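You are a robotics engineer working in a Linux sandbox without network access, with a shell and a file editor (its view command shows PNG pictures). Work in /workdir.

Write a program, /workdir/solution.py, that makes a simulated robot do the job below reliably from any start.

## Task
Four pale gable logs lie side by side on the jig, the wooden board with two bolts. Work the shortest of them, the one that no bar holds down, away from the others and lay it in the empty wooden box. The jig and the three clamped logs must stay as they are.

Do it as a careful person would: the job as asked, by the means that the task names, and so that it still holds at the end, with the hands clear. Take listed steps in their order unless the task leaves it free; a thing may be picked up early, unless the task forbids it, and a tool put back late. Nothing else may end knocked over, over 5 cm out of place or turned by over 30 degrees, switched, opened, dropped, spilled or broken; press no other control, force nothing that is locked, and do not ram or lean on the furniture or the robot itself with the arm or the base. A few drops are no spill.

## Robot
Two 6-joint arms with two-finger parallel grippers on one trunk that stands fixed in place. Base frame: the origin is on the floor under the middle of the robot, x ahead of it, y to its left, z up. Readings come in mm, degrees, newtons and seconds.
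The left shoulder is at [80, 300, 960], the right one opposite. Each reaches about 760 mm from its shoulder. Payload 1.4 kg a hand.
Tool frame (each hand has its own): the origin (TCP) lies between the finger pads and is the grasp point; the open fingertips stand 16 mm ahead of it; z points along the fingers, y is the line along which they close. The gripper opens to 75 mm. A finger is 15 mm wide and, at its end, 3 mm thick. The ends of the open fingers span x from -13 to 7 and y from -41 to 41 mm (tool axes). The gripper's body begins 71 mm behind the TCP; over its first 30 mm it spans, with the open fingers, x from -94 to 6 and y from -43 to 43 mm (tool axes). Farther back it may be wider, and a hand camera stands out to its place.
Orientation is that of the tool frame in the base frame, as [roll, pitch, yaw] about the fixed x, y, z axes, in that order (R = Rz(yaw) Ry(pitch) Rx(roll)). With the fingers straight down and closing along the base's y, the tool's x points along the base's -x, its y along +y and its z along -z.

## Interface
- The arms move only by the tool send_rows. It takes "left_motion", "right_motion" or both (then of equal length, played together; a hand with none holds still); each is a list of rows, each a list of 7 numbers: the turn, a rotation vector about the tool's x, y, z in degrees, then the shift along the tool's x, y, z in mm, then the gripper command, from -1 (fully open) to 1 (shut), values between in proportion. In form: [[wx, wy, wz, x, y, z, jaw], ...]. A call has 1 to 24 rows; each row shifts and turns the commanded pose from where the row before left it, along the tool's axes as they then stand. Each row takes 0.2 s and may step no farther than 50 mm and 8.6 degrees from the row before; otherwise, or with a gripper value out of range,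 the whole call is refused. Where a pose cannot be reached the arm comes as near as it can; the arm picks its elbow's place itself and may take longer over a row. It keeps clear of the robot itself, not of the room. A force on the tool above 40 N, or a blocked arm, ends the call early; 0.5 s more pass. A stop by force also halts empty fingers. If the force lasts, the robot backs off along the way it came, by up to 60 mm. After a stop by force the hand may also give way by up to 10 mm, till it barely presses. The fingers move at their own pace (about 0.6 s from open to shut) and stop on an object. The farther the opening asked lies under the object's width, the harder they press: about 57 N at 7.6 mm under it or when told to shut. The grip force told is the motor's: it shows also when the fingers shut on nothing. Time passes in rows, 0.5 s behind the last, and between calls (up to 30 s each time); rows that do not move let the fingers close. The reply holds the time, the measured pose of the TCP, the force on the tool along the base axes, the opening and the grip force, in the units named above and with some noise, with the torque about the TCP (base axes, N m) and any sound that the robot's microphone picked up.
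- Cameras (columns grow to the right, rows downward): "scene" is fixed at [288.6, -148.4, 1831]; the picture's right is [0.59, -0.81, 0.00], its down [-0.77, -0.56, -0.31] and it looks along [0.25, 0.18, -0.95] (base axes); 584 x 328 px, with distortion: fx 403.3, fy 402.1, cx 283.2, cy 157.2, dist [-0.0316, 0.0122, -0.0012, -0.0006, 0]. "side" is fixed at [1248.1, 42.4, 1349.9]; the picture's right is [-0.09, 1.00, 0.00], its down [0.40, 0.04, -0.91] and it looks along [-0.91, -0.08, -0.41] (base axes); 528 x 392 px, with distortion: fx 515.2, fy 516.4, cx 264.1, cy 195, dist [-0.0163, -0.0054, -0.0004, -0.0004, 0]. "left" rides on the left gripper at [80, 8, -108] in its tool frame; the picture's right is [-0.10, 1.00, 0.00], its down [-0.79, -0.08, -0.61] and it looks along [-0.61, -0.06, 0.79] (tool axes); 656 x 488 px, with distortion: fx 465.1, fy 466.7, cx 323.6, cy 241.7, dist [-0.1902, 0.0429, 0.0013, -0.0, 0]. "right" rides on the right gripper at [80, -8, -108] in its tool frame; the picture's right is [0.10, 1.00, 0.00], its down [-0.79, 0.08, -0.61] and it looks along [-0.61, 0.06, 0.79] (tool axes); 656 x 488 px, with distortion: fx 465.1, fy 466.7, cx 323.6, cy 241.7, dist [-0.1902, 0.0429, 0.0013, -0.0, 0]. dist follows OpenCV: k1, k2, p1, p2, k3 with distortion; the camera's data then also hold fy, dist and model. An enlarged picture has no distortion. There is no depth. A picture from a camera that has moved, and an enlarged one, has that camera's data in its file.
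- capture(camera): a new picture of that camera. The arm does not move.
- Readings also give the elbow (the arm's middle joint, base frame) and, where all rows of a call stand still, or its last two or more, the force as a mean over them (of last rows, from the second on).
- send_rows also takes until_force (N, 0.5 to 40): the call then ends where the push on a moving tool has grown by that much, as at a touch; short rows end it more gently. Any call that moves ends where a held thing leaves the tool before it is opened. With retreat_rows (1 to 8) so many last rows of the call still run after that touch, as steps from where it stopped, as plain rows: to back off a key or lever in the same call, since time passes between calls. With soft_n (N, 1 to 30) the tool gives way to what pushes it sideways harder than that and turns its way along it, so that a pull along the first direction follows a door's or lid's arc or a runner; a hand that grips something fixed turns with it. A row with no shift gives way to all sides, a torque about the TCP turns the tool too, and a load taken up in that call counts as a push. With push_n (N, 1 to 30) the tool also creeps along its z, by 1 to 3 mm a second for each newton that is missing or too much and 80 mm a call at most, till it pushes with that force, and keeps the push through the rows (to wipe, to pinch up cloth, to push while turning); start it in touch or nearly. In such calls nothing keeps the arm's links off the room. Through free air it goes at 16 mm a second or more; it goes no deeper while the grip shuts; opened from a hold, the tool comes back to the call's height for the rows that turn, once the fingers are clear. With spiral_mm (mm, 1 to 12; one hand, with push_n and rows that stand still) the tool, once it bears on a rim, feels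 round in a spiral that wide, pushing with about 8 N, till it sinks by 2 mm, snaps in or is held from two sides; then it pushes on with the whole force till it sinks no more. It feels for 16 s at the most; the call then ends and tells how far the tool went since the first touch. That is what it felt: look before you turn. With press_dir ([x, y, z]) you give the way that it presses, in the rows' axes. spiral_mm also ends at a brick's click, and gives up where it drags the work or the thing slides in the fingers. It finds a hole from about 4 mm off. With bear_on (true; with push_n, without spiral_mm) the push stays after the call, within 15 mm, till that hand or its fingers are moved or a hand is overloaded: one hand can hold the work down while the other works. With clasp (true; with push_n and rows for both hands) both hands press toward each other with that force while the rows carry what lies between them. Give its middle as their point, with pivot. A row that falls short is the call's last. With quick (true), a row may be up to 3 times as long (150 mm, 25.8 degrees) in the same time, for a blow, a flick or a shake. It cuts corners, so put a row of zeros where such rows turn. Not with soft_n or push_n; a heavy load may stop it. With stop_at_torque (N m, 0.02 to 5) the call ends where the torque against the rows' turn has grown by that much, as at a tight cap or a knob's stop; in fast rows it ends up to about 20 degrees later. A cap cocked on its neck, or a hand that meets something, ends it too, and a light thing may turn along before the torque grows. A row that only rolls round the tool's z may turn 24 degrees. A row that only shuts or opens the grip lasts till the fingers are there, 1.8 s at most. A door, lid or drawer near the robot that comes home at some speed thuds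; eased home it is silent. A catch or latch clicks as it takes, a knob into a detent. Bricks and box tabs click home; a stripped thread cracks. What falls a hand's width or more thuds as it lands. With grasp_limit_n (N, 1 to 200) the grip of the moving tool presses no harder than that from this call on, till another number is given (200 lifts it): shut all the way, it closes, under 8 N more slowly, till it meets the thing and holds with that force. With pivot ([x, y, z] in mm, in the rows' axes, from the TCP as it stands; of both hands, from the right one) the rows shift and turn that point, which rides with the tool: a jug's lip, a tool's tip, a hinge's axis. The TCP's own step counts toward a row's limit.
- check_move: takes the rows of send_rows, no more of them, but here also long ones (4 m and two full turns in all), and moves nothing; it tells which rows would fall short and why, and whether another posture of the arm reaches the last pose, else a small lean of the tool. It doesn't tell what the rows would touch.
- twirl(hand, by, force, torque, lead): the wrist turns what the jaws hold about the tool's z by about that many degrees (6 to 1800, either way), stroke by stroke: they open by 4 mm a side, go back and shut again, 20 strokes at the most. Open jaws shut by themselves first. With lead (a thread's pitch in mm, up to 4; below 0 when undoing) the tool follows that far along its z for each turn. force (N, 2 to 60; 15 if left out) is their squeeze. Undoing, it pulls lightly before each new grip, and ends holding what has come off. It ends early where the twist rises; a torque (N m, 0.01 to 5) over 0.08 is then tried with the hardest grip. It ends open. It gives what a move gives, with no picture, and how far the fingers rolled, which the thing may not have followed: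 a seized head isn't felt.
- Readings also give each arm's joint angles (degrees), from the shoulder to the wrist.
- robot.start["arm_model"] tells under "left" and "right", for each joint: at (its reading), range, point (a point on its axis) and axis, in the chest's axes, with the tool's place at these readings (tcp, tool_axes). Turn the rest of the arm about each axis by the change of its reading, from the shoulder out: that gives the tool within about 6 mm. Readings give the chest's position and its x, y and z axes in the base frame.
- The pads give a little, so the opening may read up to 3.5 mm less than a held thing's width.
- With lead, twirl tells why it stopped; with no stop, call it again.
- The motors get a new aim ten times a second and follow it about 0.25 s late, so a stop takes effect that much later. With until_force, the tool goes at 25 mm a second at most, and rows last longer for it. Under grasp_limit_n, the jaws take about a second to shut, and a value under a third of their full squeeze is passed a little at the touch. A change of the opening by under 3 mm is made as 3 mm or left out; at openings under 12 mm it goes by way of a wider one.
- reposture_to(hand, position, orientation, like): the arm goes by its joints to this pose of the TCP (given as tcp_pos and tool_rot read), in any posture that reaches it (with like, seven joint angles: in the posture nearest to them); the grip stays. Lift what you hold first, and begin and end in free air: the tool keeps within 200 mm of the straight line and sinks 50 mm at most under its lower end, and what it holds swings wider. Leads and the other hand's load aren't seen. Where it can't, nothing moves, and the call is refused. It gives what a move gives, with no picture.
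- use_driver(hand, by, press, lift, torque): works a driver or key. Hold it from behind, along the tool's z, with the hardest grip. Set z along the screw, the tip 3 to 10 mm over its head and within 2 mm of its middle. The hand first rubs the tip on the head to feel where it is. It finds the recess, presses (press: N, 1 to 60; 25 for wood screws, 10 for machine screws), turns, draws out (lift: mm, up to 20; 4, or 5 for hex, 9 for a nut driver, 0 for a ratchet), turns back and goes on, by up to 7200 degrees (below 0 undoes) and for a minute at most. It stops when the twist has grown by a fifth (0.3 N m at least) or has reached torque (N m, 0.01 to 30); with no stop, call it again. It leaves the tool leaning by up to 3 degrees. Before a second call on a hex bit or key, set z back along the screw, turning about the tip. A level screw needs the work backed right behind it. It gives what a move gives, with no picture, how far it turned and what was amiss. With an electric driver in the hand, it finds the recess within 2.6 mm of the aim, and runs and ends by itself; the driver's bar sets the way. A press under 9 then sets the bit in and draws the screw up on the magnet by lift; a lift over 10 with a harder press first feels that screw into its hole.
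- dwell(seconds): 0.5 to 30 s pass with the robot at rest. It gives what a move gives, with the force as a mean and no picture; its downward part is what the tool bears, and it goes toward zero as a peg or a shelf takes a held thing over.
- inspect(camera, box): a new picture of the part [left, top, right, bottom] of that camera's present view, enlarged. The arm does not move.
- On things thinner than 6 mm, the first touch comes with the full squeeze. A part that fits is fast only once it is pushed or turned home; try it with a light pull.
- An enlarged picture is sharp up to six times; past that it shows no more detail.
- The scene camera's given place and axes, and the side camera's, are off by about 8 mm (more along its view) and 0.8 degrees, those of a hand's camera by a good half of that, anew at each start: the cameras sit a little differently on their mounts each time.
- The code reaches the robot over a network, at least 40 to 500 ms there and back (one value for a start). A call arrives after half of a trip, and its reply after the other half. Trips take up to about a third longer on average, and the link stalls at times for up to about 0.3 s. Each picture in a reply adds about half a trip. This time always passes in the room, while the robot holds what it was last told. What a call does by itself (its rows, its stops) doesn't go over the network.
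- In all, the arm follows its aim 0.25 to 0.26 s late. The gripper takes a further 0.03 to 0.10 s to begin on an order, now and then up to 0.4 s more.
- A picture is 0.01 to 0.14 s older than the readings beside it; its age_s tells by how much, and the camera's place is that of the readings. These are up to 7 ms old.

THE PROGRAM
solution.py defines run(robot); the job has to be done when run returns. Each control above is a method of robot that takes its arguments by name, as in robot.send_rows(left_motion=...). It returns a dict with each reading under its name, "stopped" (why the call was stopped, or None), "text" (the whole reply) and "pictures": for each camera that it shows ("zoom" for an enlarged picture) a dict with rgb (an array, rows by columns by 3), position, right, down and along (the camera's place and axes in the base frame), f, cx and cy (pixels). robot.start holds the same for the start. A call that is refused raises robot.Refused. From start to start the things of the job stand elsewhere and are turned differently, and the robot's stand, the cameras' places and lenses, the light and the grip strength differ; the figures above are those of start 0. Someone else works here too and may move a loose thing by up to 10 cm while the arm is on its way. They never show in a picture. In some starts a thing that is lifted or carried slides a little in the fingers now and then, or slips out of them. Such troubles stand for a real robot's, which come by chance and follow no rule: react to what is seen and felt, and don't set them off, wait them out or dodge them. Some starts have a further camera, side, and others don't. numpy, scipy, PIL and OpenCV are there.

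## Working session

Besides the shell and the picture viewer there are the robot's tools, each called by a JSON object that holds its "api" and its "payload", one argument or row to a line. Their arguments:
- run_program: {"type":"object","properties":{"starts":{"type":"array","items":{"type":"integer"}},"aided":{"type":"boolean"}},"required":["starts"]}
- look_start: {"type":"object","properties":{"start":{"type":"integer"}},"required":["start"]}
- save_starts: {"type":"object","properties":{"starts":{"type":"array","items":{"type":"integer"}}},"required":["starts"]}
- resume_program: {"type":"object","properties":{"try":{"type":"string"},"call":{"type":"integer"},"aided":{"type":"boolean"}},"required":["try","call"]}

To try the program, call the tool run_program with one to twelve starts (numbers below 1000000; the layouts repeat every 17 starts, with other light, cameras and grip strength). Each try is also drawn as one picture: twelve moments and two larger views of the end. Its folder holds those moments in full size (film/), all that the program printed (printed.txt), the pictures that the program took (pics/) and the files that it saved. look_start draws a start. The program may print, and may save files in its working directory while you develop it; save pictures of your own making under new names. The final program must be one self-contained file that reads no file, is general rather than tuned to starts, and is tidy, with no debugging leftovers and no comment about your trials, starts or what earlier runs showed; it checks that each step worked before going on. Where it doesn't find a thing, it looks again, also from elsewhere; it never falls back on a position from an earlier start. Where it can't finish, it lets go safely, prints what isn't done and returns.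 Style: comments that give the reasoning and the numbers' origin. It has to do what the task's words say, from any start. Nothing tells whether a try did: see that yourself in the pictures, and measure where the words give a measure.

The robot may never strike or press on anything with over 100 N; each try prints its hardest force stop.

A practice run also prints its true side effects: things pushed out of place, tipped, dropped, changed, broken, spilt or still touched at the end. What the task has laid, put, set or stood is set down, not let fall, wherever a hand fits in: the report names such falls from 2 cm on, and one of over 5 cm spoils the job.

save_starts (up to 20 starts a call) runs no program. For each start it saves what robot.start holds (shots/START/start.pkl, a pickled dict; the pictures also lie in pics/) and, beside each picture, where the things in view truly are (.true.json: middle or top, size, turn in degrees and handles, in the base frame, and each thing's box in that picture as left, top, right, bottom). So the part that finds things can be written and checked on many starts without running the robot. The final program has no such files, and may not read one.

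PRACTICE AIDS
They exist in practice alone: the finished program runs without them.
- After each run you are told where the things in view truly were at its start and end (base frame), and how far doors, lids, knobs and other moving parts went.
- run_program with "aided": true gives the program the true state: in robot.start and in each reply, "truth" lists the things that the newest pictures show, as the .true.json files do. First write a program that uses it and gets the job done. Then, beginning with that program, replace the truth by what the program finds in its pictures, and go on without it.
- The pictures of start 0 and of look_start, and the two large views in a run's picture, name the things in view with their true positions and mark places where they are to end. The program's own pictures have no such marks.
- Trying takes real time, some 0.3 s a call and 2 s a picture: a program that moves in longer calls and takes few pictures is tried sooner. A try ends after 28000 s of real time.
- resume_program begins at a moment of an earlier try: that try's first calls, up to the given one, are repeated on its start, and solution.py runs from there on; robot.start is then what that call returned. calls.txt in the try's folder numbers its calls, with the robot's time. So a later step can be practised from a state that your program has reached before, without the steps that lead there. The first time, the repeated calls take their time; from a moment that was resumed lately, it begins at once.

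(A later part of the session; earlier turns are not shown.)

```bash
cd /workdir; cat src/10_head.py src/20_things.py src/30_vision.py
```

```text
"""Takes the shortest gable log from the jig and lays it in the wooden box.

The log lies flush against the clamped ones, so no finger fits beside it. Shut fingertips first
draw it out of the row along its length; then it is gripped across its sides and set down in
the box. Where one arm can't reach both, the log is laid on the bench for the other.

Jig, box and log are found by fitting their edges to the pictures. The arms' readings are
centimetres off, so on the way to each touch the hand's camera sights the things again. After
each step the program looks how things stand and plans from that, which also serves when the
log has been moved or has slipped.

Lengths are in mm and angles in degrees, in the base frame unless said otherwise.
"""
import itertools

import cv2
import numpy as np
from scipy.ndimage import map_coordinates
from scipy.spatial.transform import Rotation

UP = np.array([0.0, 0.0, 1.0])
RNG = np.random.default_rng(0)


# --------------------------------------------------------------------------- poses
# A pose is a 4 x 4 matrix; most helpers also take stacks of them.

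def turn(rotvec):
    v = np.asarray(rotvec, float)
    return Rotation.from_rotvec(v.reshape(-1, 3)).as_matrix().reshape(v.shape[:-1] + (3, 3))


def rotvec_of(R):
    return Rotation.from_matrix(R.reshape(-1, 3, 3)).as_rotvec().reshape(R.shape[:-1])


def pose(p=(0, 0, 0), R=np.eye(3)):
    p = np.asarray(p, float)
    T = np.zeros(np.broadcast_shapes(p.shape[:-1], R.shape[:-2]) + (4, 4))
    T[..., :3, :3], T[..., :3, 3], T[..., 3, 3] = R, p, 1
    return T


def about(axis, degrees):
    """Turn about axis 0, 1 or 2."""
    return turn(np.radians(degrees)[..., None] * np.eye(3)[axis])


def flat(p, yaw):
    return pose(p, about(2, yaw))


def inv(T):
    return np.linalg.inv(T)


def apply(T, points):
    """Points (n, 3) under a pose, or under each pose of a stack."""
    return np.asarray(points) @ np.swapaxes(T[..., :3, :3], -1, -2) + T[..., None, :3, 3]


def shifted(T, d):
    return pose(d) @ T


def yaw_of(T):
    return np.degrees(np.arctan2(T[..., 1, 0], T[..., 0, 0]))


def distance(A, B):
    return np.linalg.norm(A[..., :3, 3] - B[..., :3, 3], axis=-1)


def between(A, B, step, degrees):
    """Poses on the straight way from A (left out) to B, at most a step and so many degrees apart."""
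    w = rotvec_of(B[:3, :3] @ A[:3, :3].T)
    count = int(max(distance(A, B) / step, np.degrees(np.linalg.norm(w)) / degrees)) + 1
    part = np.arange(1, count + 1)[:, None] / count
    return pose(A[:3, 3] + part * (B - A)[:3, 3], turn(part * w) @ A[:3, :3])


def pointing(heading, lean):
    """Tool axes with the fingers down, leaning toward the heading and closing across it."""
    return about(2, heading) @ about(1, 180 - np.asarray(lean))


def grid(*axes):
    return np.stack([a.ravel() for a in np.meshgrid(*axes, indexing="ij")], -1)


# --------------------------------------------------------------------------- the things
CORNERS = grid([-1, 1], [-1, 1], [-1, 1])
EDGES = np.array([(a, b) for a, b in itertools.combinations(CORNERS, 2) if np.sum(a != b) == 1])


def along_edges(edges, step):
    """Points a step apart on the edges, and the direction of the edge at each."""
    at, along = [], []
    for a, b in edges:
        length = np.linalg.norm(b - a)
        steps = np.arange(1.0, length - 0.9, step)
        at.append(a + steps[:, None] * (b - a) / length)
        along.append(np.tile((b - a) / length, (len(steps), 1)))
    return np.concatenate(at), np.concatenate(along)


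class Shape:
    """A thing made of blocks (pose, size). Its edges are those of the blocks in outline.
    It differs from its surroundings in being brighter, and by its tint warmer or paler."""

    def __init__(self, blocks, outline=None, tint=1.5):
        self.tint = tint
        self.into = inv(np.array([T for T, _ in blocks]))
        self.half = np.array([size for _, size in blocks], float)[:, None] / 2
        self.size = blocks[0][1]
        upper = EDGES[(EDGES[..., 2] > 0).all(1)]
        self.edges = np.concatenate([apply(T, (EDGES if size[2] else upper) * size / 2)
                                     for T, size in outline or blocks])
        # The upper edges show from any camera above, so one set of them serves a whole search.
        self.upper = np.concatenate([apply(T, upper * size / 2) for T, size in outline or blocks])
        at, along = along_edges(self.upper, 1)
        shows = np.nonzero(~self.hides(np.eye(4), 1000 * UP, at))[0]
        chosen = shows[np.linspace(0, len(shows) - 1, 48).astype(int)]
        self.top = at[chosen], along[chosen]
        # Points well inside the first block, and points just beside it, for comparing colours.
        T, size = (outline or blocks)[0]
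        self.inside = apply(T, grid([-0.3, 0, 0.3], [-0.22, 0.22], [0.5]) * size)
        self.beside = apply(T, np.delete(grid([-1, 0, 1], [-1, 0, 1], [0]), 4, 0) * (size / 2 + 14))

    def gap(self, T, points, sideways=False):
        """Distance of the points from the thing standing at T; negative inside it.
        Sideways, a block whose top lies lower than the point does not count."""
        least = np.inf
        for into, half in zip(self.into @ inv(T), self.half):
            local = into[:3, :3] @ points.reshape(-1, 3).T + into[:3, 3:]
            d = np.abs(local) - half.T
            d = np.sqrt((np.maximum(d, 0) ** 2).sum(0)) + np.minimum(d.max(0), 0)
            least = np.minimum(least, np.where(sideways & (local[2] > half[0, 2]), np.inf, d))
        return least.reshape(points.shape[:-1])

    def cast(self, T, starts, ends, shrink=0.0):
        """At what part of its length each ray first meets the thing (slab test on each block)."""
        into = self.into @ inv(T)
        start = apply(into, starts)
        ray = apply(into, ends) - start + 1e-9
        a, b = (shrink - self.half - start) / ray, (self.half - shrink - start) / ray
        enter, leave = np.minimum(a, b).max(-1), np.maximum(a, b).min(-1)
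        return np.where((enter < leave) & (leave > 0), enter, np.inf).min(0)

    def hides(self, T, eye, points):
        """Which points lie behind the thing. Shrunk a little, a block leaves its own edges in sight."""
        return self.cast(T, [eye], points, 0.3) < 1


class Group:
    """Several things as one, in the axes of a pose T, with the members of a Shape that fit() needs."""

    def __init__(self, things, T):
        self.things = [(shape, inv(T) @ where) for shape, where in things]
        self.edges = np.concatenate([apply(where, shape.edges) for shape, where in self.things])

    def hides(self, T, eye, points):
        return np.any([shape.hides(T @ where, eye, points) for shape, where in self.things], axis=0)


def block(x, y, z, yaw, *size):
    return flat([x, y, z], yaw), np.array(size, float)


# The sizes below (mm) are those of the parts themselves, measured by fitting blocks to enlarged
# pictures of them. Where the parts stand is found anew each time.
BENCH_Z = 870.0

# The loose log, along its x: on its broad side, and on its narrow side as a fall may leave it.
LOGS = [Shape([block(0, 0, 0, 0, 106.7, *section)], tint=-1.0) for section in ((18.8, 14), (14, 18.8))]

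# The jig, from the middle of the board's top; x runs across the board, away from the loose log.
JIG_PARTS = [
    block(-65.7, -49.2, 7, -59.8, 177, 19.3, 14),   # the three clamped logs
    block(-48.8, -39.4, 7, -59.8, 248, 19.4, 14),
    block(-32.0, -29.4, 7, -59.8, 318, 19.5, 14),
    block(-7.7, -32.7, 20.2, -32.7, 171, 27, 12.2),  # hold-down bar
    block(49.5, -69.4, 7, -120.3, 70, 24, 14),       # heel blocks
    block(-3.6, -159.2, 7, -60, 36, 21, 14),
]
JIG_BOLTS = [block(-5, -35, 38, 0, 20, 26, 32), block(-16.7, -134, 27, 0, 6, 6, 54)]
# Of the board only the upper edges show clearly, so its outline has no thickness.
JIG = Shape([block(0.7, 0, -4.5, -0.3, 185, 356, 9)] + JIG_PARTS + JIG_BOLTS,
            [block(0.7, 0, 0, -0.3, 185, 356, 0)] + JIG_PARTS)
JIG_REST = pose([0, 0, 16.4], about(1, -4.5))  # a runner under its far half tilts the board
LOG_IN_ROW = flat([-82.2, -58.8, 7], -59.8)    # the shortest log, flush beside the clamped ones

# The box, from the middle of its underside: walls of 7, a floor of 5.
BOX_INSIDE = np.array([225.5, 126.0])
BOX = Shape([block(0, 0, 2.5, 0, 240, 140, 5)]
            + [block(s * 116.4, 0, 30, 0, 7.2, 140, 60) for s in (-1, 1)]
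            + [block(0, s * 66.5, 30, 0, 240, 7, 60) for s in (-1, 1)],
            [block(0, 0, 30, 0, 240, 140, 60), block(0, 0, 32.5, 0, *BOX_INSIDE, 55)])
# --------------------------------------------------------------------------- seeing
BINS = 12  # edge directions, 15 degrees apart


def edge_kernel(angle):
    """Answers 1 to a unit step whose normal has this angle; long, so that grain averages out."""
    y, x = np.mgrid[-9:10, -9:10].astype(np.float32)
    across, along = x * np.cos(angle) + y * np.sin(angle), y * np.cos(angle) - x * np.sin(angle)
    k = across * np.exp(-across ** 2 / 2 - along ** 2 / (2 * 3.2 ** 2))
    return (2 * k / np.abs(k).sum()).astype(np.float32)


KERNELS = [edge_kernel(np.pi * b / BINS) for b in range(BINS)]


class Photo:
    """A picture without distortion, its camera, and the straight edges found in it."""

    def __init__(self, picture):
        rgb = picture["rgb"]
        self.size = np.array(rgb.shape[1::-1])
        self.f, self.centre = picture["f"], np.array([picture["cx"], picture["cy"]])
        axes = np.array([picture[k] for k in ("right", "down", "along")]).T
        self.camera = pose(picture["position"], Rotation.from_matrix(axes).as_matrix())
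        self.blind = np.ones(rgb.shape[:2], bool)
        self.blind[3:-3, 3:-3] = False
        if picture.get("dist") is not None:
            def matrix(fy):
                return np.array([[self.f, 0, self.centre[0]], [0, fy, self.centre[1]], [0, 0, 1]])
            maps = cv2.initUndistortRectifyMap(matrix(picture.get("fy", self.f)), np.array(picture["dist"]),
                                               None, matrix(self.f), tuple(self.size), cv2.CV_32FC1)
            rgb = cv2.remap(rgb, *maps, cv2.INTER_CUBIC, borderMode=cv2.BORDER_REPLICATE)
        self.rgb = rgb
        # Logarithms make an edge as strong in a shadow as in the light; the 20 tames dark grain.
        lifted = rgb.astype(np.float32) + 20
        self.light = np.log(lifted.mean(2))
        self.warmth = np.log(lifted[..., 0] / lifted[..., 2])
        self.smooth = [cv2.GaussianBlur(image, (0, 0), 1) for image in (self.light, self.warmth)]
        self.find_edges()

    def find_edges(self):
        answers = np.array([np.hypot(cv2.filter2D(self.light, -1, k), cv2.filter2D(self.warmth, -1, k))
                            for k in KERNELS])
        best, strength = answers.argmax(0), answers.max(0)
        # Texture answers to every direction, a straight edge to one only.
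        texture = cv2.GaussianBlur(np.sort(answers, 0)[2], (0, 0), 6)
        trust = strength ** 2 / (strength ** 2 + (4 * texture) ** 2 + 0.02 ** 2)
        trust = 2 * trust - 1
        y, x = np.nonzero(trust > 0.25)
        b = best[y, x]
        before, here, after = (answers[(b + d) % BINS, y, x] for d in (-1, 0, 1))
        angle = (b + (after - before) / (4 * here - 2 * before - 2 * after + 1e-9)) * np.pi / BINS
        at, normal = np.c_[x, y], np.c_[np.cos(angle), np.sin(angle)]
        before, after = (self.read(strength, at + d * normal) for d in (-1, 1))
        crest = (here >= before) & (here > after)
        offset = (after - before) / (4 * here - 2 * before - 2 * after + 1e-9)
        # A first point that counts for nothing stands in where a picture has no edge of some direction.
        self.edge_at = np.r_[[[-99, -99]], (at + offset[:, None] * normal)[crest]].astype(np.float32)
        self.edge_angle, self.edge_trust = np.r_[0, angle[crest]], np.r_[0, trust[y, x][crest]]
        self.index_edges(self.edge_trust > 0)

    def index_edges(self, use):
        """For each direction and pixel, note the nearest edge point of about that direction."""
        w, h = self.size
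        self.nearest = np.zeros((BINS, h, w), np.int32)
        x, y = np.clip(np.rint(self.edge_at), 0, self.size - 1).astype(int).T
        for b in range(BINS):
            off = (self.edge_angle * BINS / np.pi - b + BINS / 2) % BINS - BINS / 2
            ids = np.nonzero(use & (np.abs(off) < 1.0))[0]
            empty = np.ones((h, w), np.uint8)
            empty[y[ids], x[ids]] = 0
            _, labels = cv2.distanceTransformWithLabels(empty, cv2.DIST_L2, 5, labelType=cv2.DIST_LABEL_PIXEL)
            table = np.zeros(labels.max() + 1, np.int32)
            table[labels[y[ids], x[ids]]] = ids
            self.nearest[b] = table[labels]

    def disregard(self, things):
        """Drops the edges that these things account for, so that they can't pass for another's."""
        cover = np.zeros(self.blind.shape, np.uint8)
        for shape, T in things:
            at, _ = self.samples(shape, T, [t for t in things if t[0] is not shape], 10000, 1.0)
            cover[self.cells(self.project(apply(T, at)))] = 1
        cover = cv2.dilate(cover, cv2.getStructuringElement(cv2.MORPH_ELLIPSE, (5, 5))) > 0
        self.index_edges(~cover[self.cells(self.edge_at)] & (self.edge_trust > 0))
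        self.blind |= cover

    @staticmethod
    def read(image, at):
        return map_coordinates(image, [at[..., 1], at[..., 0]], order=1, mode="nearest")

    def pixels(self, local):
        return self.centre.astype(local.dtype) + self.f * local[..., :2] / np.maximum(local[..., 2:], 5)

    def project(self, points):
        return self.pixels(apply(inv(self.camera), points))

    def cells(self, at):
        x = np.clip(at[..., 0] + 0.5, 0, self.size[0] - 1).astype(np.int32)
        y = np.clip(at[..., 1] + 0.5, 0, self.size[1] - 1).astype(np.int32)
        return y, x

    def sees(self, points):
        return ~self.blind[self.cells(self.project(points))]

    def samples(self, shape, T, others=(), count=240, apart=3.0):
        """Points on the thing's edges in sight, evenly spread in the picture, and their directions."""
        at, along = along_edges(shape.edges, 0.5)
        world = apply(T, at)
        seen = self.sees(world) & (apply(inv(self.camera), world)[:, 2] > 20)
        for other, where in [(shape, T), *others]:
            seen &= ~other.hides(where, self.camera[:3, 3], world)
        at, along = at[seen], along[seen]
        if not len(at):
            return at, along
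        run = np.cumsum(np.linalg.norm(self.project(apply(T, at + 0.5 * along)) - self.project(world[seen]), axis=1))
        chosen = np.searchsorted(run, np.arange(0, run[-1], max(run[-1] / count, apart)))
        return at[chosen], along[chosen]

    def match(self, samples, poses):
        """For each pose and sample: its place in the camera's frame, the normal of its edge in
        the picture, the way to the nearest like edge, that edge's trust, and whether it shows."""
        M = (inv(self.camera) @ poses).astype(np.float32)
        at, along = (s.astype(np.float32) for s in samples)
        local = apply(M, at)
        here = self.pixels(local)
        ahead = self.pixels(apply(M, at + along)) - here
        angle = np.arctan2(ahead[..., 0], -ahead[..., 1])
        y, x = self.cells(here)
        ids = self.nearest[np.rint(angle * (BINS / np.pi)).astype(np.int32) % BINS, y, x]
        return local, angle, self.edge_at[ids] - here, self.edge_trust[ids], ~self.blind[y, x]

    def rate(self, samples, poses, tolerance):
        """The share of the samples that lie on an edge, for each pose. Samples that leave the
        view count a third, about what chance gives."""
        shares = []
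        for i in range(0, len(poses), 4000):
            _, _, miss, trust, shows = self.match(samples, poses[i:i + 4000])
            near = trust / (1 + ((miss[..., 0] ** 2 + miss[..., 1] ** 2) / tolerance ** 2) ** 2)
            shares.append(np.where(shows, near, 0.3).mean(1))
        return np.concatenate(shares)

    def tone(self, points, tint):
        cells = self.cells(self.project(points))
        return self.smooth[0][cells] + tint * self.smooth[1][cells]

    def contrast(self, shape, poses, allowance=0.0):
        """By how much the thing's middle outshines what lies around it, each less its allowance."""
        inside, beside = (self.tone(apply(poses, points), shape.tint) for points in (shape.inside, shape.beside))
        return np.sort(inside)[..., 1] - (beside - allowance).mean(-1)


def doubt(centre, *sources):
    """Covariance of a small turn about centre and a shift. Each source is a point, the standard
    deviations of turns about it (degrees) and those of shifts (mm), along the base axes."""
    total = 1e-10 * np.eye(6)
    for point, turns, shifts in sources:
        carry = np.eye(6)
        carry[3:, :3] = np.cross(np.eye(3), centre - point).T
        total += carry @ np.diag(np.r_[np.radians(turns) * np.ones(3), shifts * np.ones(3)] ** 2) @ carry.T
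    return total


def nudged(T, twists):
    return pose(T[:3, 3] + twists[..., 3:], turn(twists[..., :3]) @ T[:3, :3])


def pull(photo, samples, T, twists, weight, tolerances):
    """Gauss-Newton steps that draw each guess (a twist of T) onto the nearest edges."""
    for tolerance in tolerances:
        poses = nudged(T, twists)
        local, angle, miss, trust, shows = photo.match(samples, poses)
        nx, ny = np.cos(angle), np.sin(angle)
        depth = np.maximum(local[..., 2], 5)
        slope = np.stack([nx, ny, -(nx * local[..., 0] + ny * local[..., 1]) / depth], -1)
        slope = (slope * (photo.f / depth)[..., None]) @ photo.camera[:3, :3].T
        J = np.concatenate([np.cross(apply(poses, samples[0]) - poses[:, None, :3, 3], slope), slope], -1)
        w = shows * trust / (1 + (miss ** 2).sum(-1) / tolerance ** 2) ** 2 / (tolerance + 1.5) ** 2
        Jw = np.swapaxes(J * w[..., None], 1, 2)
        error = nx * miss[..., 0] + ny * miss[..., 1]
        twists = twists + np.linalg.solve(Jw @ J + weight, Jw @ error[..., None] - (twists @ weight)[..., None])[..., 0]
    return twists


def fit(photo, shape, T, sources, others=(), tries=20000):
    """The pose near T at which the thing's edges lie best on the picture's, and the share that do."""
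    spread = doubt(T[:3, 3], *sources)
    weight = np.linalg.inv(spread)
    few = photo.samples(shape, T, others, 90)
    if len(few[0]) < 12:
        return T, 0.0

    def best(samples, twists, tolerance, count):
        # A guess one standard deviation off must be 0.4 % better to win.
        merit = photo.rate(samples, nudged(T, twists), tolerance) - 0.004 * ((twists @ weight) * twists).sum(1)
        return twists[np.argsort(-merit)[:count]]

    twists = RNG.standard_normal((tries, 6)) @ np.linalg.cholesky(spread).T
    twists[0] = 0
    twists = best(few, twists, 8, 10 + tries // 80)
    twists = best(few, pull(photo, few, T, twists, weight, (12, 10, 8, 6, 5, 4, 3, 3, 2)), 2, 24)
    many = photo.samples(shape, nudged(T, twists[0]), others)
    if len(many[0]) < 12:
        return T, 0.0
    twists = best(many, pull(photo, many, T, twists, weight, (4, 3, 2, 2, 1.5, 1.5)), 1.5, 1)
    found = nudged(T, twists)
    return found[0], photo.rate(many, found, 2)[0]


def search(photo, shape, poses, tolerance, count):
    """The likeliest few of many poses, each drawn onto the edges within its plane; best first."""
    def merit(T, tolerance):
        return photo.rate(shape.top, T, tolerance) + 0.3 * np.tanh(np.maximum(photo.contrast(shape, T), 0))

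    poses = poses[photo.sees(poses[:, :3, 3])]
    if not len(poses):
        return []
    merits, found = merit(poses, tolerance), []
    for _ in range(4 * count):
        T = poses[merits.argmax()]
        merits[(distance(poses, T) < 20) & (poses[:, :3, 0] @ T[:3, 0] > 0.95)] = -1
        weight = np.linalg.inv(doubt(T[:3, 3], (T[:3, 3], [0.5, 0.5, 4], [8, 8, 6])))
        twist = pull(photo, shape.top, T, np.zeros((1, 6)), weight, tolerance * np.array([1, 1, 0.6, 0.6, 0.4]))
        found.append(nudged(T, twist[0]))
    found = np.array(found)
    found = found[np.argsort(-merit(found, 0.5 * tolerance))]
    return [T for i, T in enumerate(found) if not any(alike(T, other) for other in found[:i])][:count]


def alike(A, B):
    return distance(A, B) < 8 and A[:3, 0] @ B[:3, 0] > 0.99
```

```bash
cd /workdir; cat src/35_hand.py src/40_arm.py src/50_bench.py
```

```text
# --------------------------------------------------------------------------- the hand's shape
# Outline of one finger as the hand's camera sees it (tool axes, y from the finger's inner face):
# down the far edge of the pad, round the tip and up the outer edge. Measured from pictures.
FINGER_OUTLINE = np.array([[-44.1, 1.5, -30.0], [-7.7, -0.4, 12.2], [4.9, 0.0, 15.3],
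                           [7.2, 1.8, 12.2], [7.7, 6.4, -14.8], [8.0, 19.0, -45.7]])
TIP = np.array([4.5, 0.0, 15.5])  # the corner that is lowest when the hand leans outward


def both_fingers(points, width):
    return [(points + [0, width / 2, 0]) * [1, side, 1] for side in (-1, 1)]


class OpenFingers:
    """The open fingers' outline, with the members of a Shape that fit() needs."""

    def __init__(self, width):
        self.edges = np.array([pair for line in both_fingers(FINGER_OUTLINE, width)
                               for pair in zip(line, line[1:])])

    def hides(self, T, eye, points):
        return np.zeros(len(points), bool)


def mask_fingers(photo, tool, width):
    """Marks what the fingers and the gripper's body cover as blind."""
    end = np.r_[FINGER_OUTLINE[1:5], [[-28, 0, -12], [8, 0, -15]]]
    root = np.r_[end[-3:], [[8, 25, -56], [8, 25, -66], [8, 0, -66], [-70, 0, -56], [-70, 25, -56]]]
    body = grid([10, -70], [-80, 80], [-60, -75])
    cover = np.zeros(photo.blind.shape, np.uint8)
    for part in [*both_fingers(end, width), *both_fingers(root, width), body]:
        cv2.fillConvexPoly(cover, cv2.convexHull(np.int32(photo.project(apply(tool, part)))), 1)
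    photo.blind |= cv2.dilate(cover, np.ones((7, 7), np.uint8)) > 0


def fingertips(width):
    """The ends of the fingers, 4 mm up from the tips, where they pass beside a log."""
    return np.concatenate(both_fingers(grid([-8, 6], [0, 4.5], [11.0]), width))


def hand_points(width):
    """Points on the rest of the hand (tool axes): the fingers, which widen toward their roots,
    the body as the data sheet gives it, and the camera, a 24 mm cube on a stalk."""
    finger = [[x, y, z] for z, y, far in ((-8, 6, -25), (-22, 10, -37), (-34, 14, -48), (-46, 19, -60), (-58, 28, -70))
              for x in (far, 8)]
    middle = [[8, 0, z] for z in (-22, -34, -46)]
    body = grid([-98, -45, 10], [-45, -22, 0, 22, 45], [-60, -80, -100])
    camera = grid([74, 98], [-20, 0, 20], [-126, -102])
    stalk = np.linspace([10, 0, -118], [62, 0, -112], 4)
    return np.concatenate([*both_fingers(np.array(finger), width), middle, body, camera, stalk])


# --------------------------------------------------------------------------- an arm
class Setback(Exception):
    """A step did not go as it should; the job takes stock and plans anew."""


# Measured by stepping the joints to and fro: friction holds each until its aim is this many
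# degrees away (the shoulder more as the arm reaches out), which makes up to 9 mm at the tool.
SLACK = np.array([0.22, 0.3, 0.3, 0.35, 0.33, 0.28])
SHOULDER_SLACK = np.array([0, 0.55, 0, 0, 0, 0])
ELBOW_STRAIGHT, ELBOW_LEAST = 14.0, 33.0  # readings; near the straight elbow small steps go astray
# Measured with the hand's camera: when the elbow moves fast near there, the hand strays from its
# readings by up to 55 mm for 2 s. At 1.4 degrees a row it keeps to them even at the least bend.
# A row may turn the elbow by this much times the square of its bend, which is 0.8 degrees there.
ELBOW_PACE = 0.0022
FULL_OPENING = 75.0


class Arm:
    """Moves one arm between poses in the room, and knows how far its readings are off."""

    def __init__(self, robot, side):
        self.robot, self.side = robot, side
        model = robot.start["arm_model"][side]
        chest = pose(robot.start["chest position"], np.array(robot.start["chest axes"]).T)
        ranges = np.array(model["range"], float)
        self.real = ranges[:, 1] > ranges[:, 0]  # the list holds a joint that this arm lacks
        self.low, self.high = (ranges[self.real] + [3, -3]).T
        self.low[2] = ELBOW_LEAST
        self.at = np.array(model["at"])[self.real]
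        axes = np.array(model["axis"])[self.real] @ chest[:3, :3].T
        self.axes = axes / np.linalg.norm(axes, axis=1, keepdims=True)
        self.points = apply(chest, np.array(model["point"])[self.real])
        self.tool_at = chest @ pose(model["tcp"], Rotation.from_matrix(np.array(model["tool_axes"]).T).as_matrix())
        self.error = np.eye(4)  # true minus read position, and the turn from read to true axes
        self.jaw = -1.0
        self.given_mount = self.true_mount = None
        self.note(robot.start)
        self.aim, self.aim_joints = self.reading, self.joints  # what the arm was last told
        self.aim_known = True

    def note(self, reply):
        self.joints = np.array(reply[self.side + "_joint angles"])[self.real]
        axes = Rotation.from_euler("xyz", reply[self.side + "_tool_rot"], degrees=True).as_matrix()
        self.reading = pose(reply[self.side + "_tcp_pos"], axes)
        self.width = reply[self.side + "_width"]

    @property
    def tool(self):
        """Where the tool is in the room, as well as that is known."""
        return pose(self.reading[:3, 3] + self.error[:3, 3], self.error[:3, :3] @ self.reading[:3, :3])

    @tool.setter
    def tool(self, T):
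        self.error = pose(T[:3, 3] - self.reading[:3, 3], T[:3, :3] @ self.reading[:3, :3].T)

    def as_read(self, T):
        return pose(T[..., :3, 3] - self.error[:3, 3], self.error[:3, :3].T @ T[..., :3, :3])

    def forward(self, joints):
        """The tool's pose at these joint angles, and its Jacobian (turn above shift, per radian)."""
        T, axes, points = pose(np.zeros(joints.shape[:-1] + (3,))), [], []
        for axis, point, angle in zip(self.axes, self.points, np.radians(joints - self.at).T):
            axes.append(T[..., :3, :3] @ axis)
            points.append(T[..., :3, :3] @ point + T[..., :3, 3])
            R = turn(angle[..., None] * axis)
            T = T @ pose(point - R @ point, R)
        T = T @ self.tool_at
        return T, np.stack([np.concatenate([a, np.cross(a, T[..., :3, 3] - p)], -1) for a, p in zip(axes, points)], -1)

    def solve(self, T, joints):
        """Joint angles within the limits that come nearest to T, and by how much they miss it
        (mm plus degrees). Where it is out of reach, the axes give way rather than the position."""
        weights = np.array([25, 25, 25, 1, 1, 1.0])
        for _ in range(9):
            now, J = self.forward(joints)
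            miss = np.concatenate([rotvec_of(T[..., :3, :3] @ np.swapaxes(now[..., :3, :3], -1, -2)),
                                   T[..., :3, 3] - now[..., :3, 3]], -1)
            J = np.swapaxes(J, -1, -2) * weights
            urge = (J @ (weights * miss)[..., None])[..., 0]
            for _ in range(2):  # a joint that is driven against its limit drops out
                step = np.linalg.solve(J @ np.swapaxes(J, -1, -2) + 10 * np.eye(6), urge[..., None])[..., 0]
                free = ~(((joints <= self.low) & (step < 0)) | ((joints >= self.high) & (step > 0)))
                J, urge = J * free[..., None], urge * free
            step /= np.maximum(np.abs(step).max(-1, keepdims=True) / 0.6, 1)
            joints = np.clip(joints + np.degrees(step), self.low, self.high)
        return joints, np.linalg.norm(miss[..., 3:], axis=-1) + np.degrees(np.linalg.norm(miss[..., :3], axis=-1))

    def strain(self, poses):
        """By how many degrees the tool's axes would have to give way 15 mm beyond and above each pose."""
        poses = shifted(poses, self.error[:3, 3] * [-1, -1, 0])
        out = (poses[:, :3, 3] - self.points[0]) * [1, 1, 0]
        beyond = shifted(poses, 15 * (out / np.linalg.norm(out, axis=1, keepdims=True) + UP))
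        return self.solve(beyond, np.tile(self.at, (len(poses), 1)))[1]

    def send(self, aims, **options):
        """Sends the poses as rows, each a step from the one before."""
        steps = inv([self.aim, *aims[:-1]]) @ aims
        rows = [[*map(float, np.degrees(rotvec_of(S[:3, :3]))), *map(float, S[:3, 3]), self.jaw] for S in steps]
        for i in range(0, len(rows), 24):
            reply = self.robot.send_rows(**{self.side + "_motion": rows[i:i + 24]}, **options)
            self.note(reply)
            if reply["stopped"]:
                self.aim, self.aim_joints, self.aim_known = self.reading, self.joints, False
                raise Setback(f"the {self.side} arm was stopped: {reply['stopped']}")
        self.aim = aims[-1]

    def renew_aim(self):
        """Rows are relative, and a stop leaves the arm's aim known to some millimetres only.
        Sending it to the very pose it has makes the aim exact again. For free air."""
        aim, angles = self.reading, np.zeros(len(self.real))
        angles[self.real] = self.joints
        self.note(self.robot.reposture_to(
            hand=self.side, position=aim[:3, 3].tolist(), like=angles.tolist(),
            orientation=Rotation.from_matrix(aim[:3, :3]).as_euler("xyz", degrees=True).tolist()))
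        self.aim, self.aim_joints, self.aim_known = aim, angles[self.real], True

    def move(self, *targets, step=30.0):
        """Straight from target to target, a step per row (0.2 s) at most, each joint's aim leading by its slack."""
        joints, here, aims = self.joints, self.reading, [self.aim]
        lead = np.clip(self.aim_joints - joints, -2 * SLACK - SHOULDER_SLACK, 2 * SLACK + SHOULDER_SLACK)
        for target in map(self.as_read, targets):
            for T in between(here, target, step, 5.0):
                before, joints = joints, self.solve(T, joints)[0]
                way = np.sign(joints - before) * (np.abs(joints - before) > 0.08)
                slack = SLACK + SHOULDER_SLACK * abs(np.sin(np.radians(joints[1])))
                lead = np.where((way != 0) & (way * lead < slack), way * slack, lead)
                bend = max(min(before[2], joints[2]), ELBOW_LEAST) - ELBOW_STRAIGHT
                rows = int(abs(joints[2] - before[2]) / (ELBOW_PACE * bend ** 2)) + 1
                course = np.clip(np.linspace(before, joints, rows + 1)[1:] + lead, self.low - 2, self.high + 2)
                for aim in self.forward(course)[0]:
                    aims.extend(between(aims[-1], aim, 48.0, 8.0))  # a row's limits
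            here = target
        self.send(np.array(aims[1:]))
        self.aim_joints = course[-1]

    def settle(self, target, across, height, step=10.0):
        """Moves until the readings agree with the target within so many mm across and in height."""
        for tries_left in range(5, -1, -1):
            miss = (self.tool - target)[:3, 3]
            if np.hypot(*miss[:2]) < across and abs(miss[2]) < height or not tries_left:
                return miss
            self.move(target, step=step)

    def open_to(self, width, force=200.0):
        """Sets the opening (0 shuts); the row lasts until the fingers are there. The arm first
        stops pressing, or it would spring onto the bench when the fingers let go."""
        joints = self.joints
        self.send(between(self.aim, self.reading, 8.0, 2.0))
        self.aim_joints, self.jaw = joints, float(1 - 2 * width / FULL_OPENING)
        self.send(np.array([self.aim] * 2), grasp_limit_n=force)

    def calibrate(self):
        """The camera sits some millimetres off its given place. The open fingers show how far."""
        photo = Photo(self.robot.capture(camera=self.side)["pictures"][self.side])
        photo.camera = self.given_mount = self.true_mount = inv(self.reading) @ photo.camera
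        F, share = fit(photo, OpenFingers(self.width), np.eye(4), [(photo.camera[:3, 3], 0.45, 5.0)], tries=4000)
        if share > 0.4:
            self.true_mount = inv(F) @ self.given_mount
        return share > 0.4

    def photo(self):
        self.note(self.robot.dwell(seconds=1.0))  # the hand comes to rest later than its readings
        photo = Photo(self.robot.capture(camera=self.side)["pictures"][self.side])
        self.reading = photo.camera @ inv(self.given_mount)
        photo.camera = self.tool @ self.true_mount
        mask_fingers(photo, self.tool, self.width)
        return photo


# --------------------------------------------------------------------------- planning
# Choices are rated by their margins. A margin of 10 is about what the hand may be off after a
# close look; 20 is ample.
OPENING = 34.0  # leaves 7.5 mm on each side of the log
# The wrist can't point straight down this far out, so the hand leans along the log. Beyond
# 38 degrees its camera would come too near the bench.
LEANS = np.array([12, 19, 25, 30, 34, 38.0])
# The log weighs some 15 g, so it can be held off its middle where there is no other room. But it
# swings if it slips from such a grip, toward the bench's edge if held by its near end. So these
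# grips (mm from the middle) must gain that much margin.
GRIPS_AT = np.array([-2, -22, 20, -36.0])
GRIP_COSTS = np.repeat([0, 9, 5, 15], len(LEANS))
ENDS = flat([0, 0, 0], np.array([0, 180]))  # either end of the log may be the far one
WAY_IN = np.array([0, 15, 30, 50, 70.0])  # distances from the log at which the hand's approach is checked
# The first stroke brings the log's near end 40 mm past its neighbour's, which juts out by 35.
# The shorter ones serve where there is less room.
STROKES = (85.0, 50.0, 25.0)


def soft_min(*margins):
    """The least of the margins, smoothed so that widening any tight one pays."""
    return -4 * np.log(sum(np.exp(-np.clip(m, -60, 36) / 4) for m in margins))


def hand_at(tips, heading=0.0):
    """For each lean, the tool's pose that has the fingertips at this point."""
    axes = pointing(np.asarray(heading)[..., None], LEANS)
    return pose(np.asarray(tips)[..., None, :] - axes @ TIP, axes)


def backed(T, mm):
    """The tool drawn back along its fingers; what they aim at stays in the camera's view."""
    return T @ pose(np.multiply.outer(mm, -UP))


def level_poses(xs, ys, yaws, z=0.0):
    x, y, yaw = grid(xs, ys, yaws).T
    return flat(np.c_[x, y, np.full(len(x), z)], yaw)


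def ring(radius):
    return radius * about(2, np.arange(0, 360, 30))[:, :, 0]


class Bench:
    """Where the things stand, and what room that leaves for the hands."""

    def __init__(self):
        self.jig = self.box = self.log = None
        self.log_shape = LOGS[0]
        self.front = None  # a pose on the bench's front edge, with x running onto the bench
        self.overview = None

    def things(self, but=None):
        return [(shape, T) for shape, T in ((JIG, self.jig), (BOX, self.box)) if T is not None and shape is not but]

    def gap(self, points, sideways=False):
        return np.minimum.reduce([shape.gap(T, points, sideways) for shape, T in self.things()])

    def ground(self, points):
        """The height of whatever is uppermost at each point's x and y."""
        foot = points.reshape(-1, 3) * [1, 1, 0] + BENCH_Z * UP
        part = np.minimum.reduce([shape.cast(T, foot + 100 * UP, foot) for shape, T in self.things()])
        return (BENCH_Z + 100 * (1 - np.minimum(part, 1))).reshape(points.shape[:-1])

    def resting(self, shape, T, spare=0.0):
        """How the log comes to rest at T's place and yaw: with its middle as low as it can be.
        Each end counts as longer by the spare mm."""
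        length, width, height = shape.size
        level = flat(T[:3, 3] * [1, 1, 0], yaw_of(T))
        under = grid(np.arange(-60, 60.1, 1.5), [-0.3 * width, 0.3 * width], [0])
        pitch, roll = np.radians(grid(np.arange(-50, 50.1, 0.5), np.arange(-9, 9.1, 1.5))).T[..., None]
        beneath = np.abs(under[:, 0] - height / 2 * np.sin(pitch)) < length / 2 * np.cos(pitch) - 1 + spare
        rise = under[:, 0] * np.tan(pitch) + under[:, 1] * np.tan(roll) - height / 2 / np.cos(pitch)
        middles = np.where(beneath, self.ground(apply(level, under)) - rise, 0).max(1)
        best = np.argmin(middles + 0.5 * (np.abs(pitch) + np.abs(roll))[:, 0])
        return level @ pose(middles[best] * UP, turn([0, -pitch[best, 0], 0]) @ turn([roll[best, 0], 0, 0]))

    def ways_to_rest(self, shape, T):
        """The log may rest on an edge by a mere corner, which is finer than T is known. So where
        an end is within 7 mm of an edge, there is more than one way."""
        ways = [self.resting(shape, T, spare) for spare in (0, 7, -7)]
        return [way for i, way in enumerate(ways) if all(distance(way, other) > 2 for other in ways[:i])]

    def log_points(self, height=0.0):
        """The log's outline, at a height above its middle."""
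        return grid(np.linspace(-0.5, 0.5, 9), [-0.5, 0.5], [0]) * self.log_shape.size + height * UP

    def log_gap(self, logs):
        return self.gap(apply(logs, self.log_points()), sideways=True).min(-1)

    def front_margin(self, logs):
        """The log lies safely with its middle 20 mm in from the edge, even if one end juts out a little."""
        inward = apply(inv(self.front) @ logs, self.log_points())[..., 0]
        return np.minimum(inward.mean(-1) - 20, inward.min(-1) + 25)

    def log_in_box(self):
        local = apply(inv(self.box) @ self.log, self.log_points())
        return (np.abs(local[:, :2]) < BOX_INSIDE / 2 + 3).all() and local[:, 2].max() < 30

    def things_near(self, log):
        """The things with their distances from the log at this pose, nearest first."""
        points = apply(log, self.log_points())
        return sorted(((shape.gap(T, points).min(), shape, T) for shape, T in self.things()), key=lambda t: t[0])

    def grips(self, logs=np.eye(4)):
        """The tool's poses for gripping the log at these poses, the tips 1.5 mm above its underside.
        The lean counts from the vertical however the log is tilted."""
        tips = apply(logs, grid(GRIPS_AT, [0], [1.5 - self.log_shape.size[2] / 2]))
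        return hand_at(tips, yaw_of(logs)[..., None]).reshape(logs.shape[:-2] + (-1, 4, 4))

    def ease(self, arm, tools, width=OPENING):
        """The margin that the hand has at each pose: to the things, the bench and the end of its reach."""
        margins = 26 - 2.5 * arm.strain(tools.reshape(-1, 4, 4)).reshape(tools.shape[:-2])
        near = margins > -5
        tips = self.gap(apply(tools[near], fingertips(width)), sideways=True).min(-1)
        points = apply(tools[near], hand_points(width))
        # A turn of the hand that the camera misses counts for more the farther out a point is.
        doubts = 0.45 + np.linalg.norm(hand_points(width), axis=1) / 250
        rest = (np.minimum(self.gap(points), points[..., 2] - BENCH_Z) / doubts).min(-1)
        margins[near] = soft_min(margins[near], 2.2 * tips, rest)
        return margins

    def places_in_box(self):
        z = 5 + self.log_shape.size[2] / 2
        logs = self.box @ level_poses(np.arange(-84, 85, 12), np.arange(-36, 37, 9), np.arange(0, 360, 10), z)
        logs = logs[(np.abs(apply(inv(self.box) @ logs, self.log_points())[..., :2]) < BOX_INSIDE / 2 - 4).all((1, 2))]
        return logs, self.log_gap(logs)

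    def places_on_bench(self):
        """Places where one hand could leave the log for the other: midway between the shoulders,
        clear of the things and the front edge, and where the overview shows bare bench."""
        z = BENCH_Z + self.log_shape.size[2] / 2
        logs = level_poses(np.arange(420, 660, 12), np.arange(-200, 201, 16), np.arange(-96, 97, 12), z)
        points = apply(logs, self.log_points())
        margin = np.minimum(self.log_gap(logs), self.front_margin(logs))
        free = (margin > 4) & (self.ground(points).max(-1) < BENCH_Z + 1)
        looks = self.overview.tone(points[free], BOX.tint)
        # Wood lying there differs from the bench by 1 or more on this scale, shadows by a third.
        return logs[free], np.minimum(margin[free], 45 * (1.2 - np.ptp(looks, axis=-1)))

    def options(self, arm, grips, places):
        """The margin of laying the log at each place (rows) from each grip (columns)."""
        logs, margins = places
        return soft_min(self.ease(arm, logs[:, None] @ grips), margins[:, None])

    def picks(self, arm, logs, way_in=WAY_IN):
        """The margins for gripping the log at these poses, the way in included: [pose, end, grip]."""
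        tools = self.grips(logs[:, None] @ ENDS)
        return self.ease(arm, backed(tools[..., None, :, :], way_in)).min(-1)

    def destinations(self, arm, other, grips, detour):
        """For each grip, the best place to lay the log, and its rating: in the box, or on the
        bench if the other arm, taking over from there, does better by more than the detour costs."""
        in_box = self.places_in_box()
        logs, rating = in_box[0], self.options(arm, grips, in_box)
        if rating.max() < 14:
            on_bench = self.places_on_bench()
            onward = soft_min(self.picks(other, on_bench[0], WAY_IN[:1]),
                              self.options(other, self.grips(), in_box).max(0))
            laying = self.options(arm, grips, on_bench)
            relay = np.minimum(laying, (onward - GRIP_COSTS).max((1, 2))[:, None])
            relay += 0.1 * laying.clip(0, 20) - 2  # among equals, the easiest
            logs, rating = np.concatenate([logs, on_bench[0]]), np.concatenate([rating, relay - detour])
        return logs[rating.argmax(0)], rating.max(0)

    def plan_push(self, arms):
        """The arm, the log's pose with the end to push as the far one, the tool's pose in its axes,
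        and the stroke. The shut fingertips start behind that end, 3.5 mm above what the log lies on.
        Leaning over the log, the fingers meet it 7 mm before their tips would; 7 more keep them clear."""
        length, _, height = self.log_shape.size
        starts = hand_at([length / 2 + 14, 0, 3.5 - height / 2])
        for stroke in STROKES if abs(self.log[2, 0]) < 0.25 else ():  # a leaning log can't be drawn along
            ways = (self.log @ ENDS)[:, None] @ pose(np.outer(np.linspace(0, stroke, 9), [-1, 0, 0]))
            ahead = self.gap(apply(ways, [[-length / 2, 0, height / 2 - 4]]), sideways=True).min((1, 2))
            room = np.minimum(3 * ahead, self.front_margin(ways[:, -1]) - 15)  # it may veer toward the edge
            tools = np.concatenate([ways[:, :, None] @ starts, ways[:, :1, None] @ backed(starts, WAY_IN[:, None])], 1)
            margins = np.array([soft_min(self.ease(arm, tools, 0).min(1), room[:, None]) for arm in arms])
            if margins.max() > 0:
                arm, end, lean = np.unravel_index(margins.argmax(), margins.shape)
                return arms[arm], ways[end, 0], starts[lean], stroke
        raise Setback("no hand can get at the log")
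```

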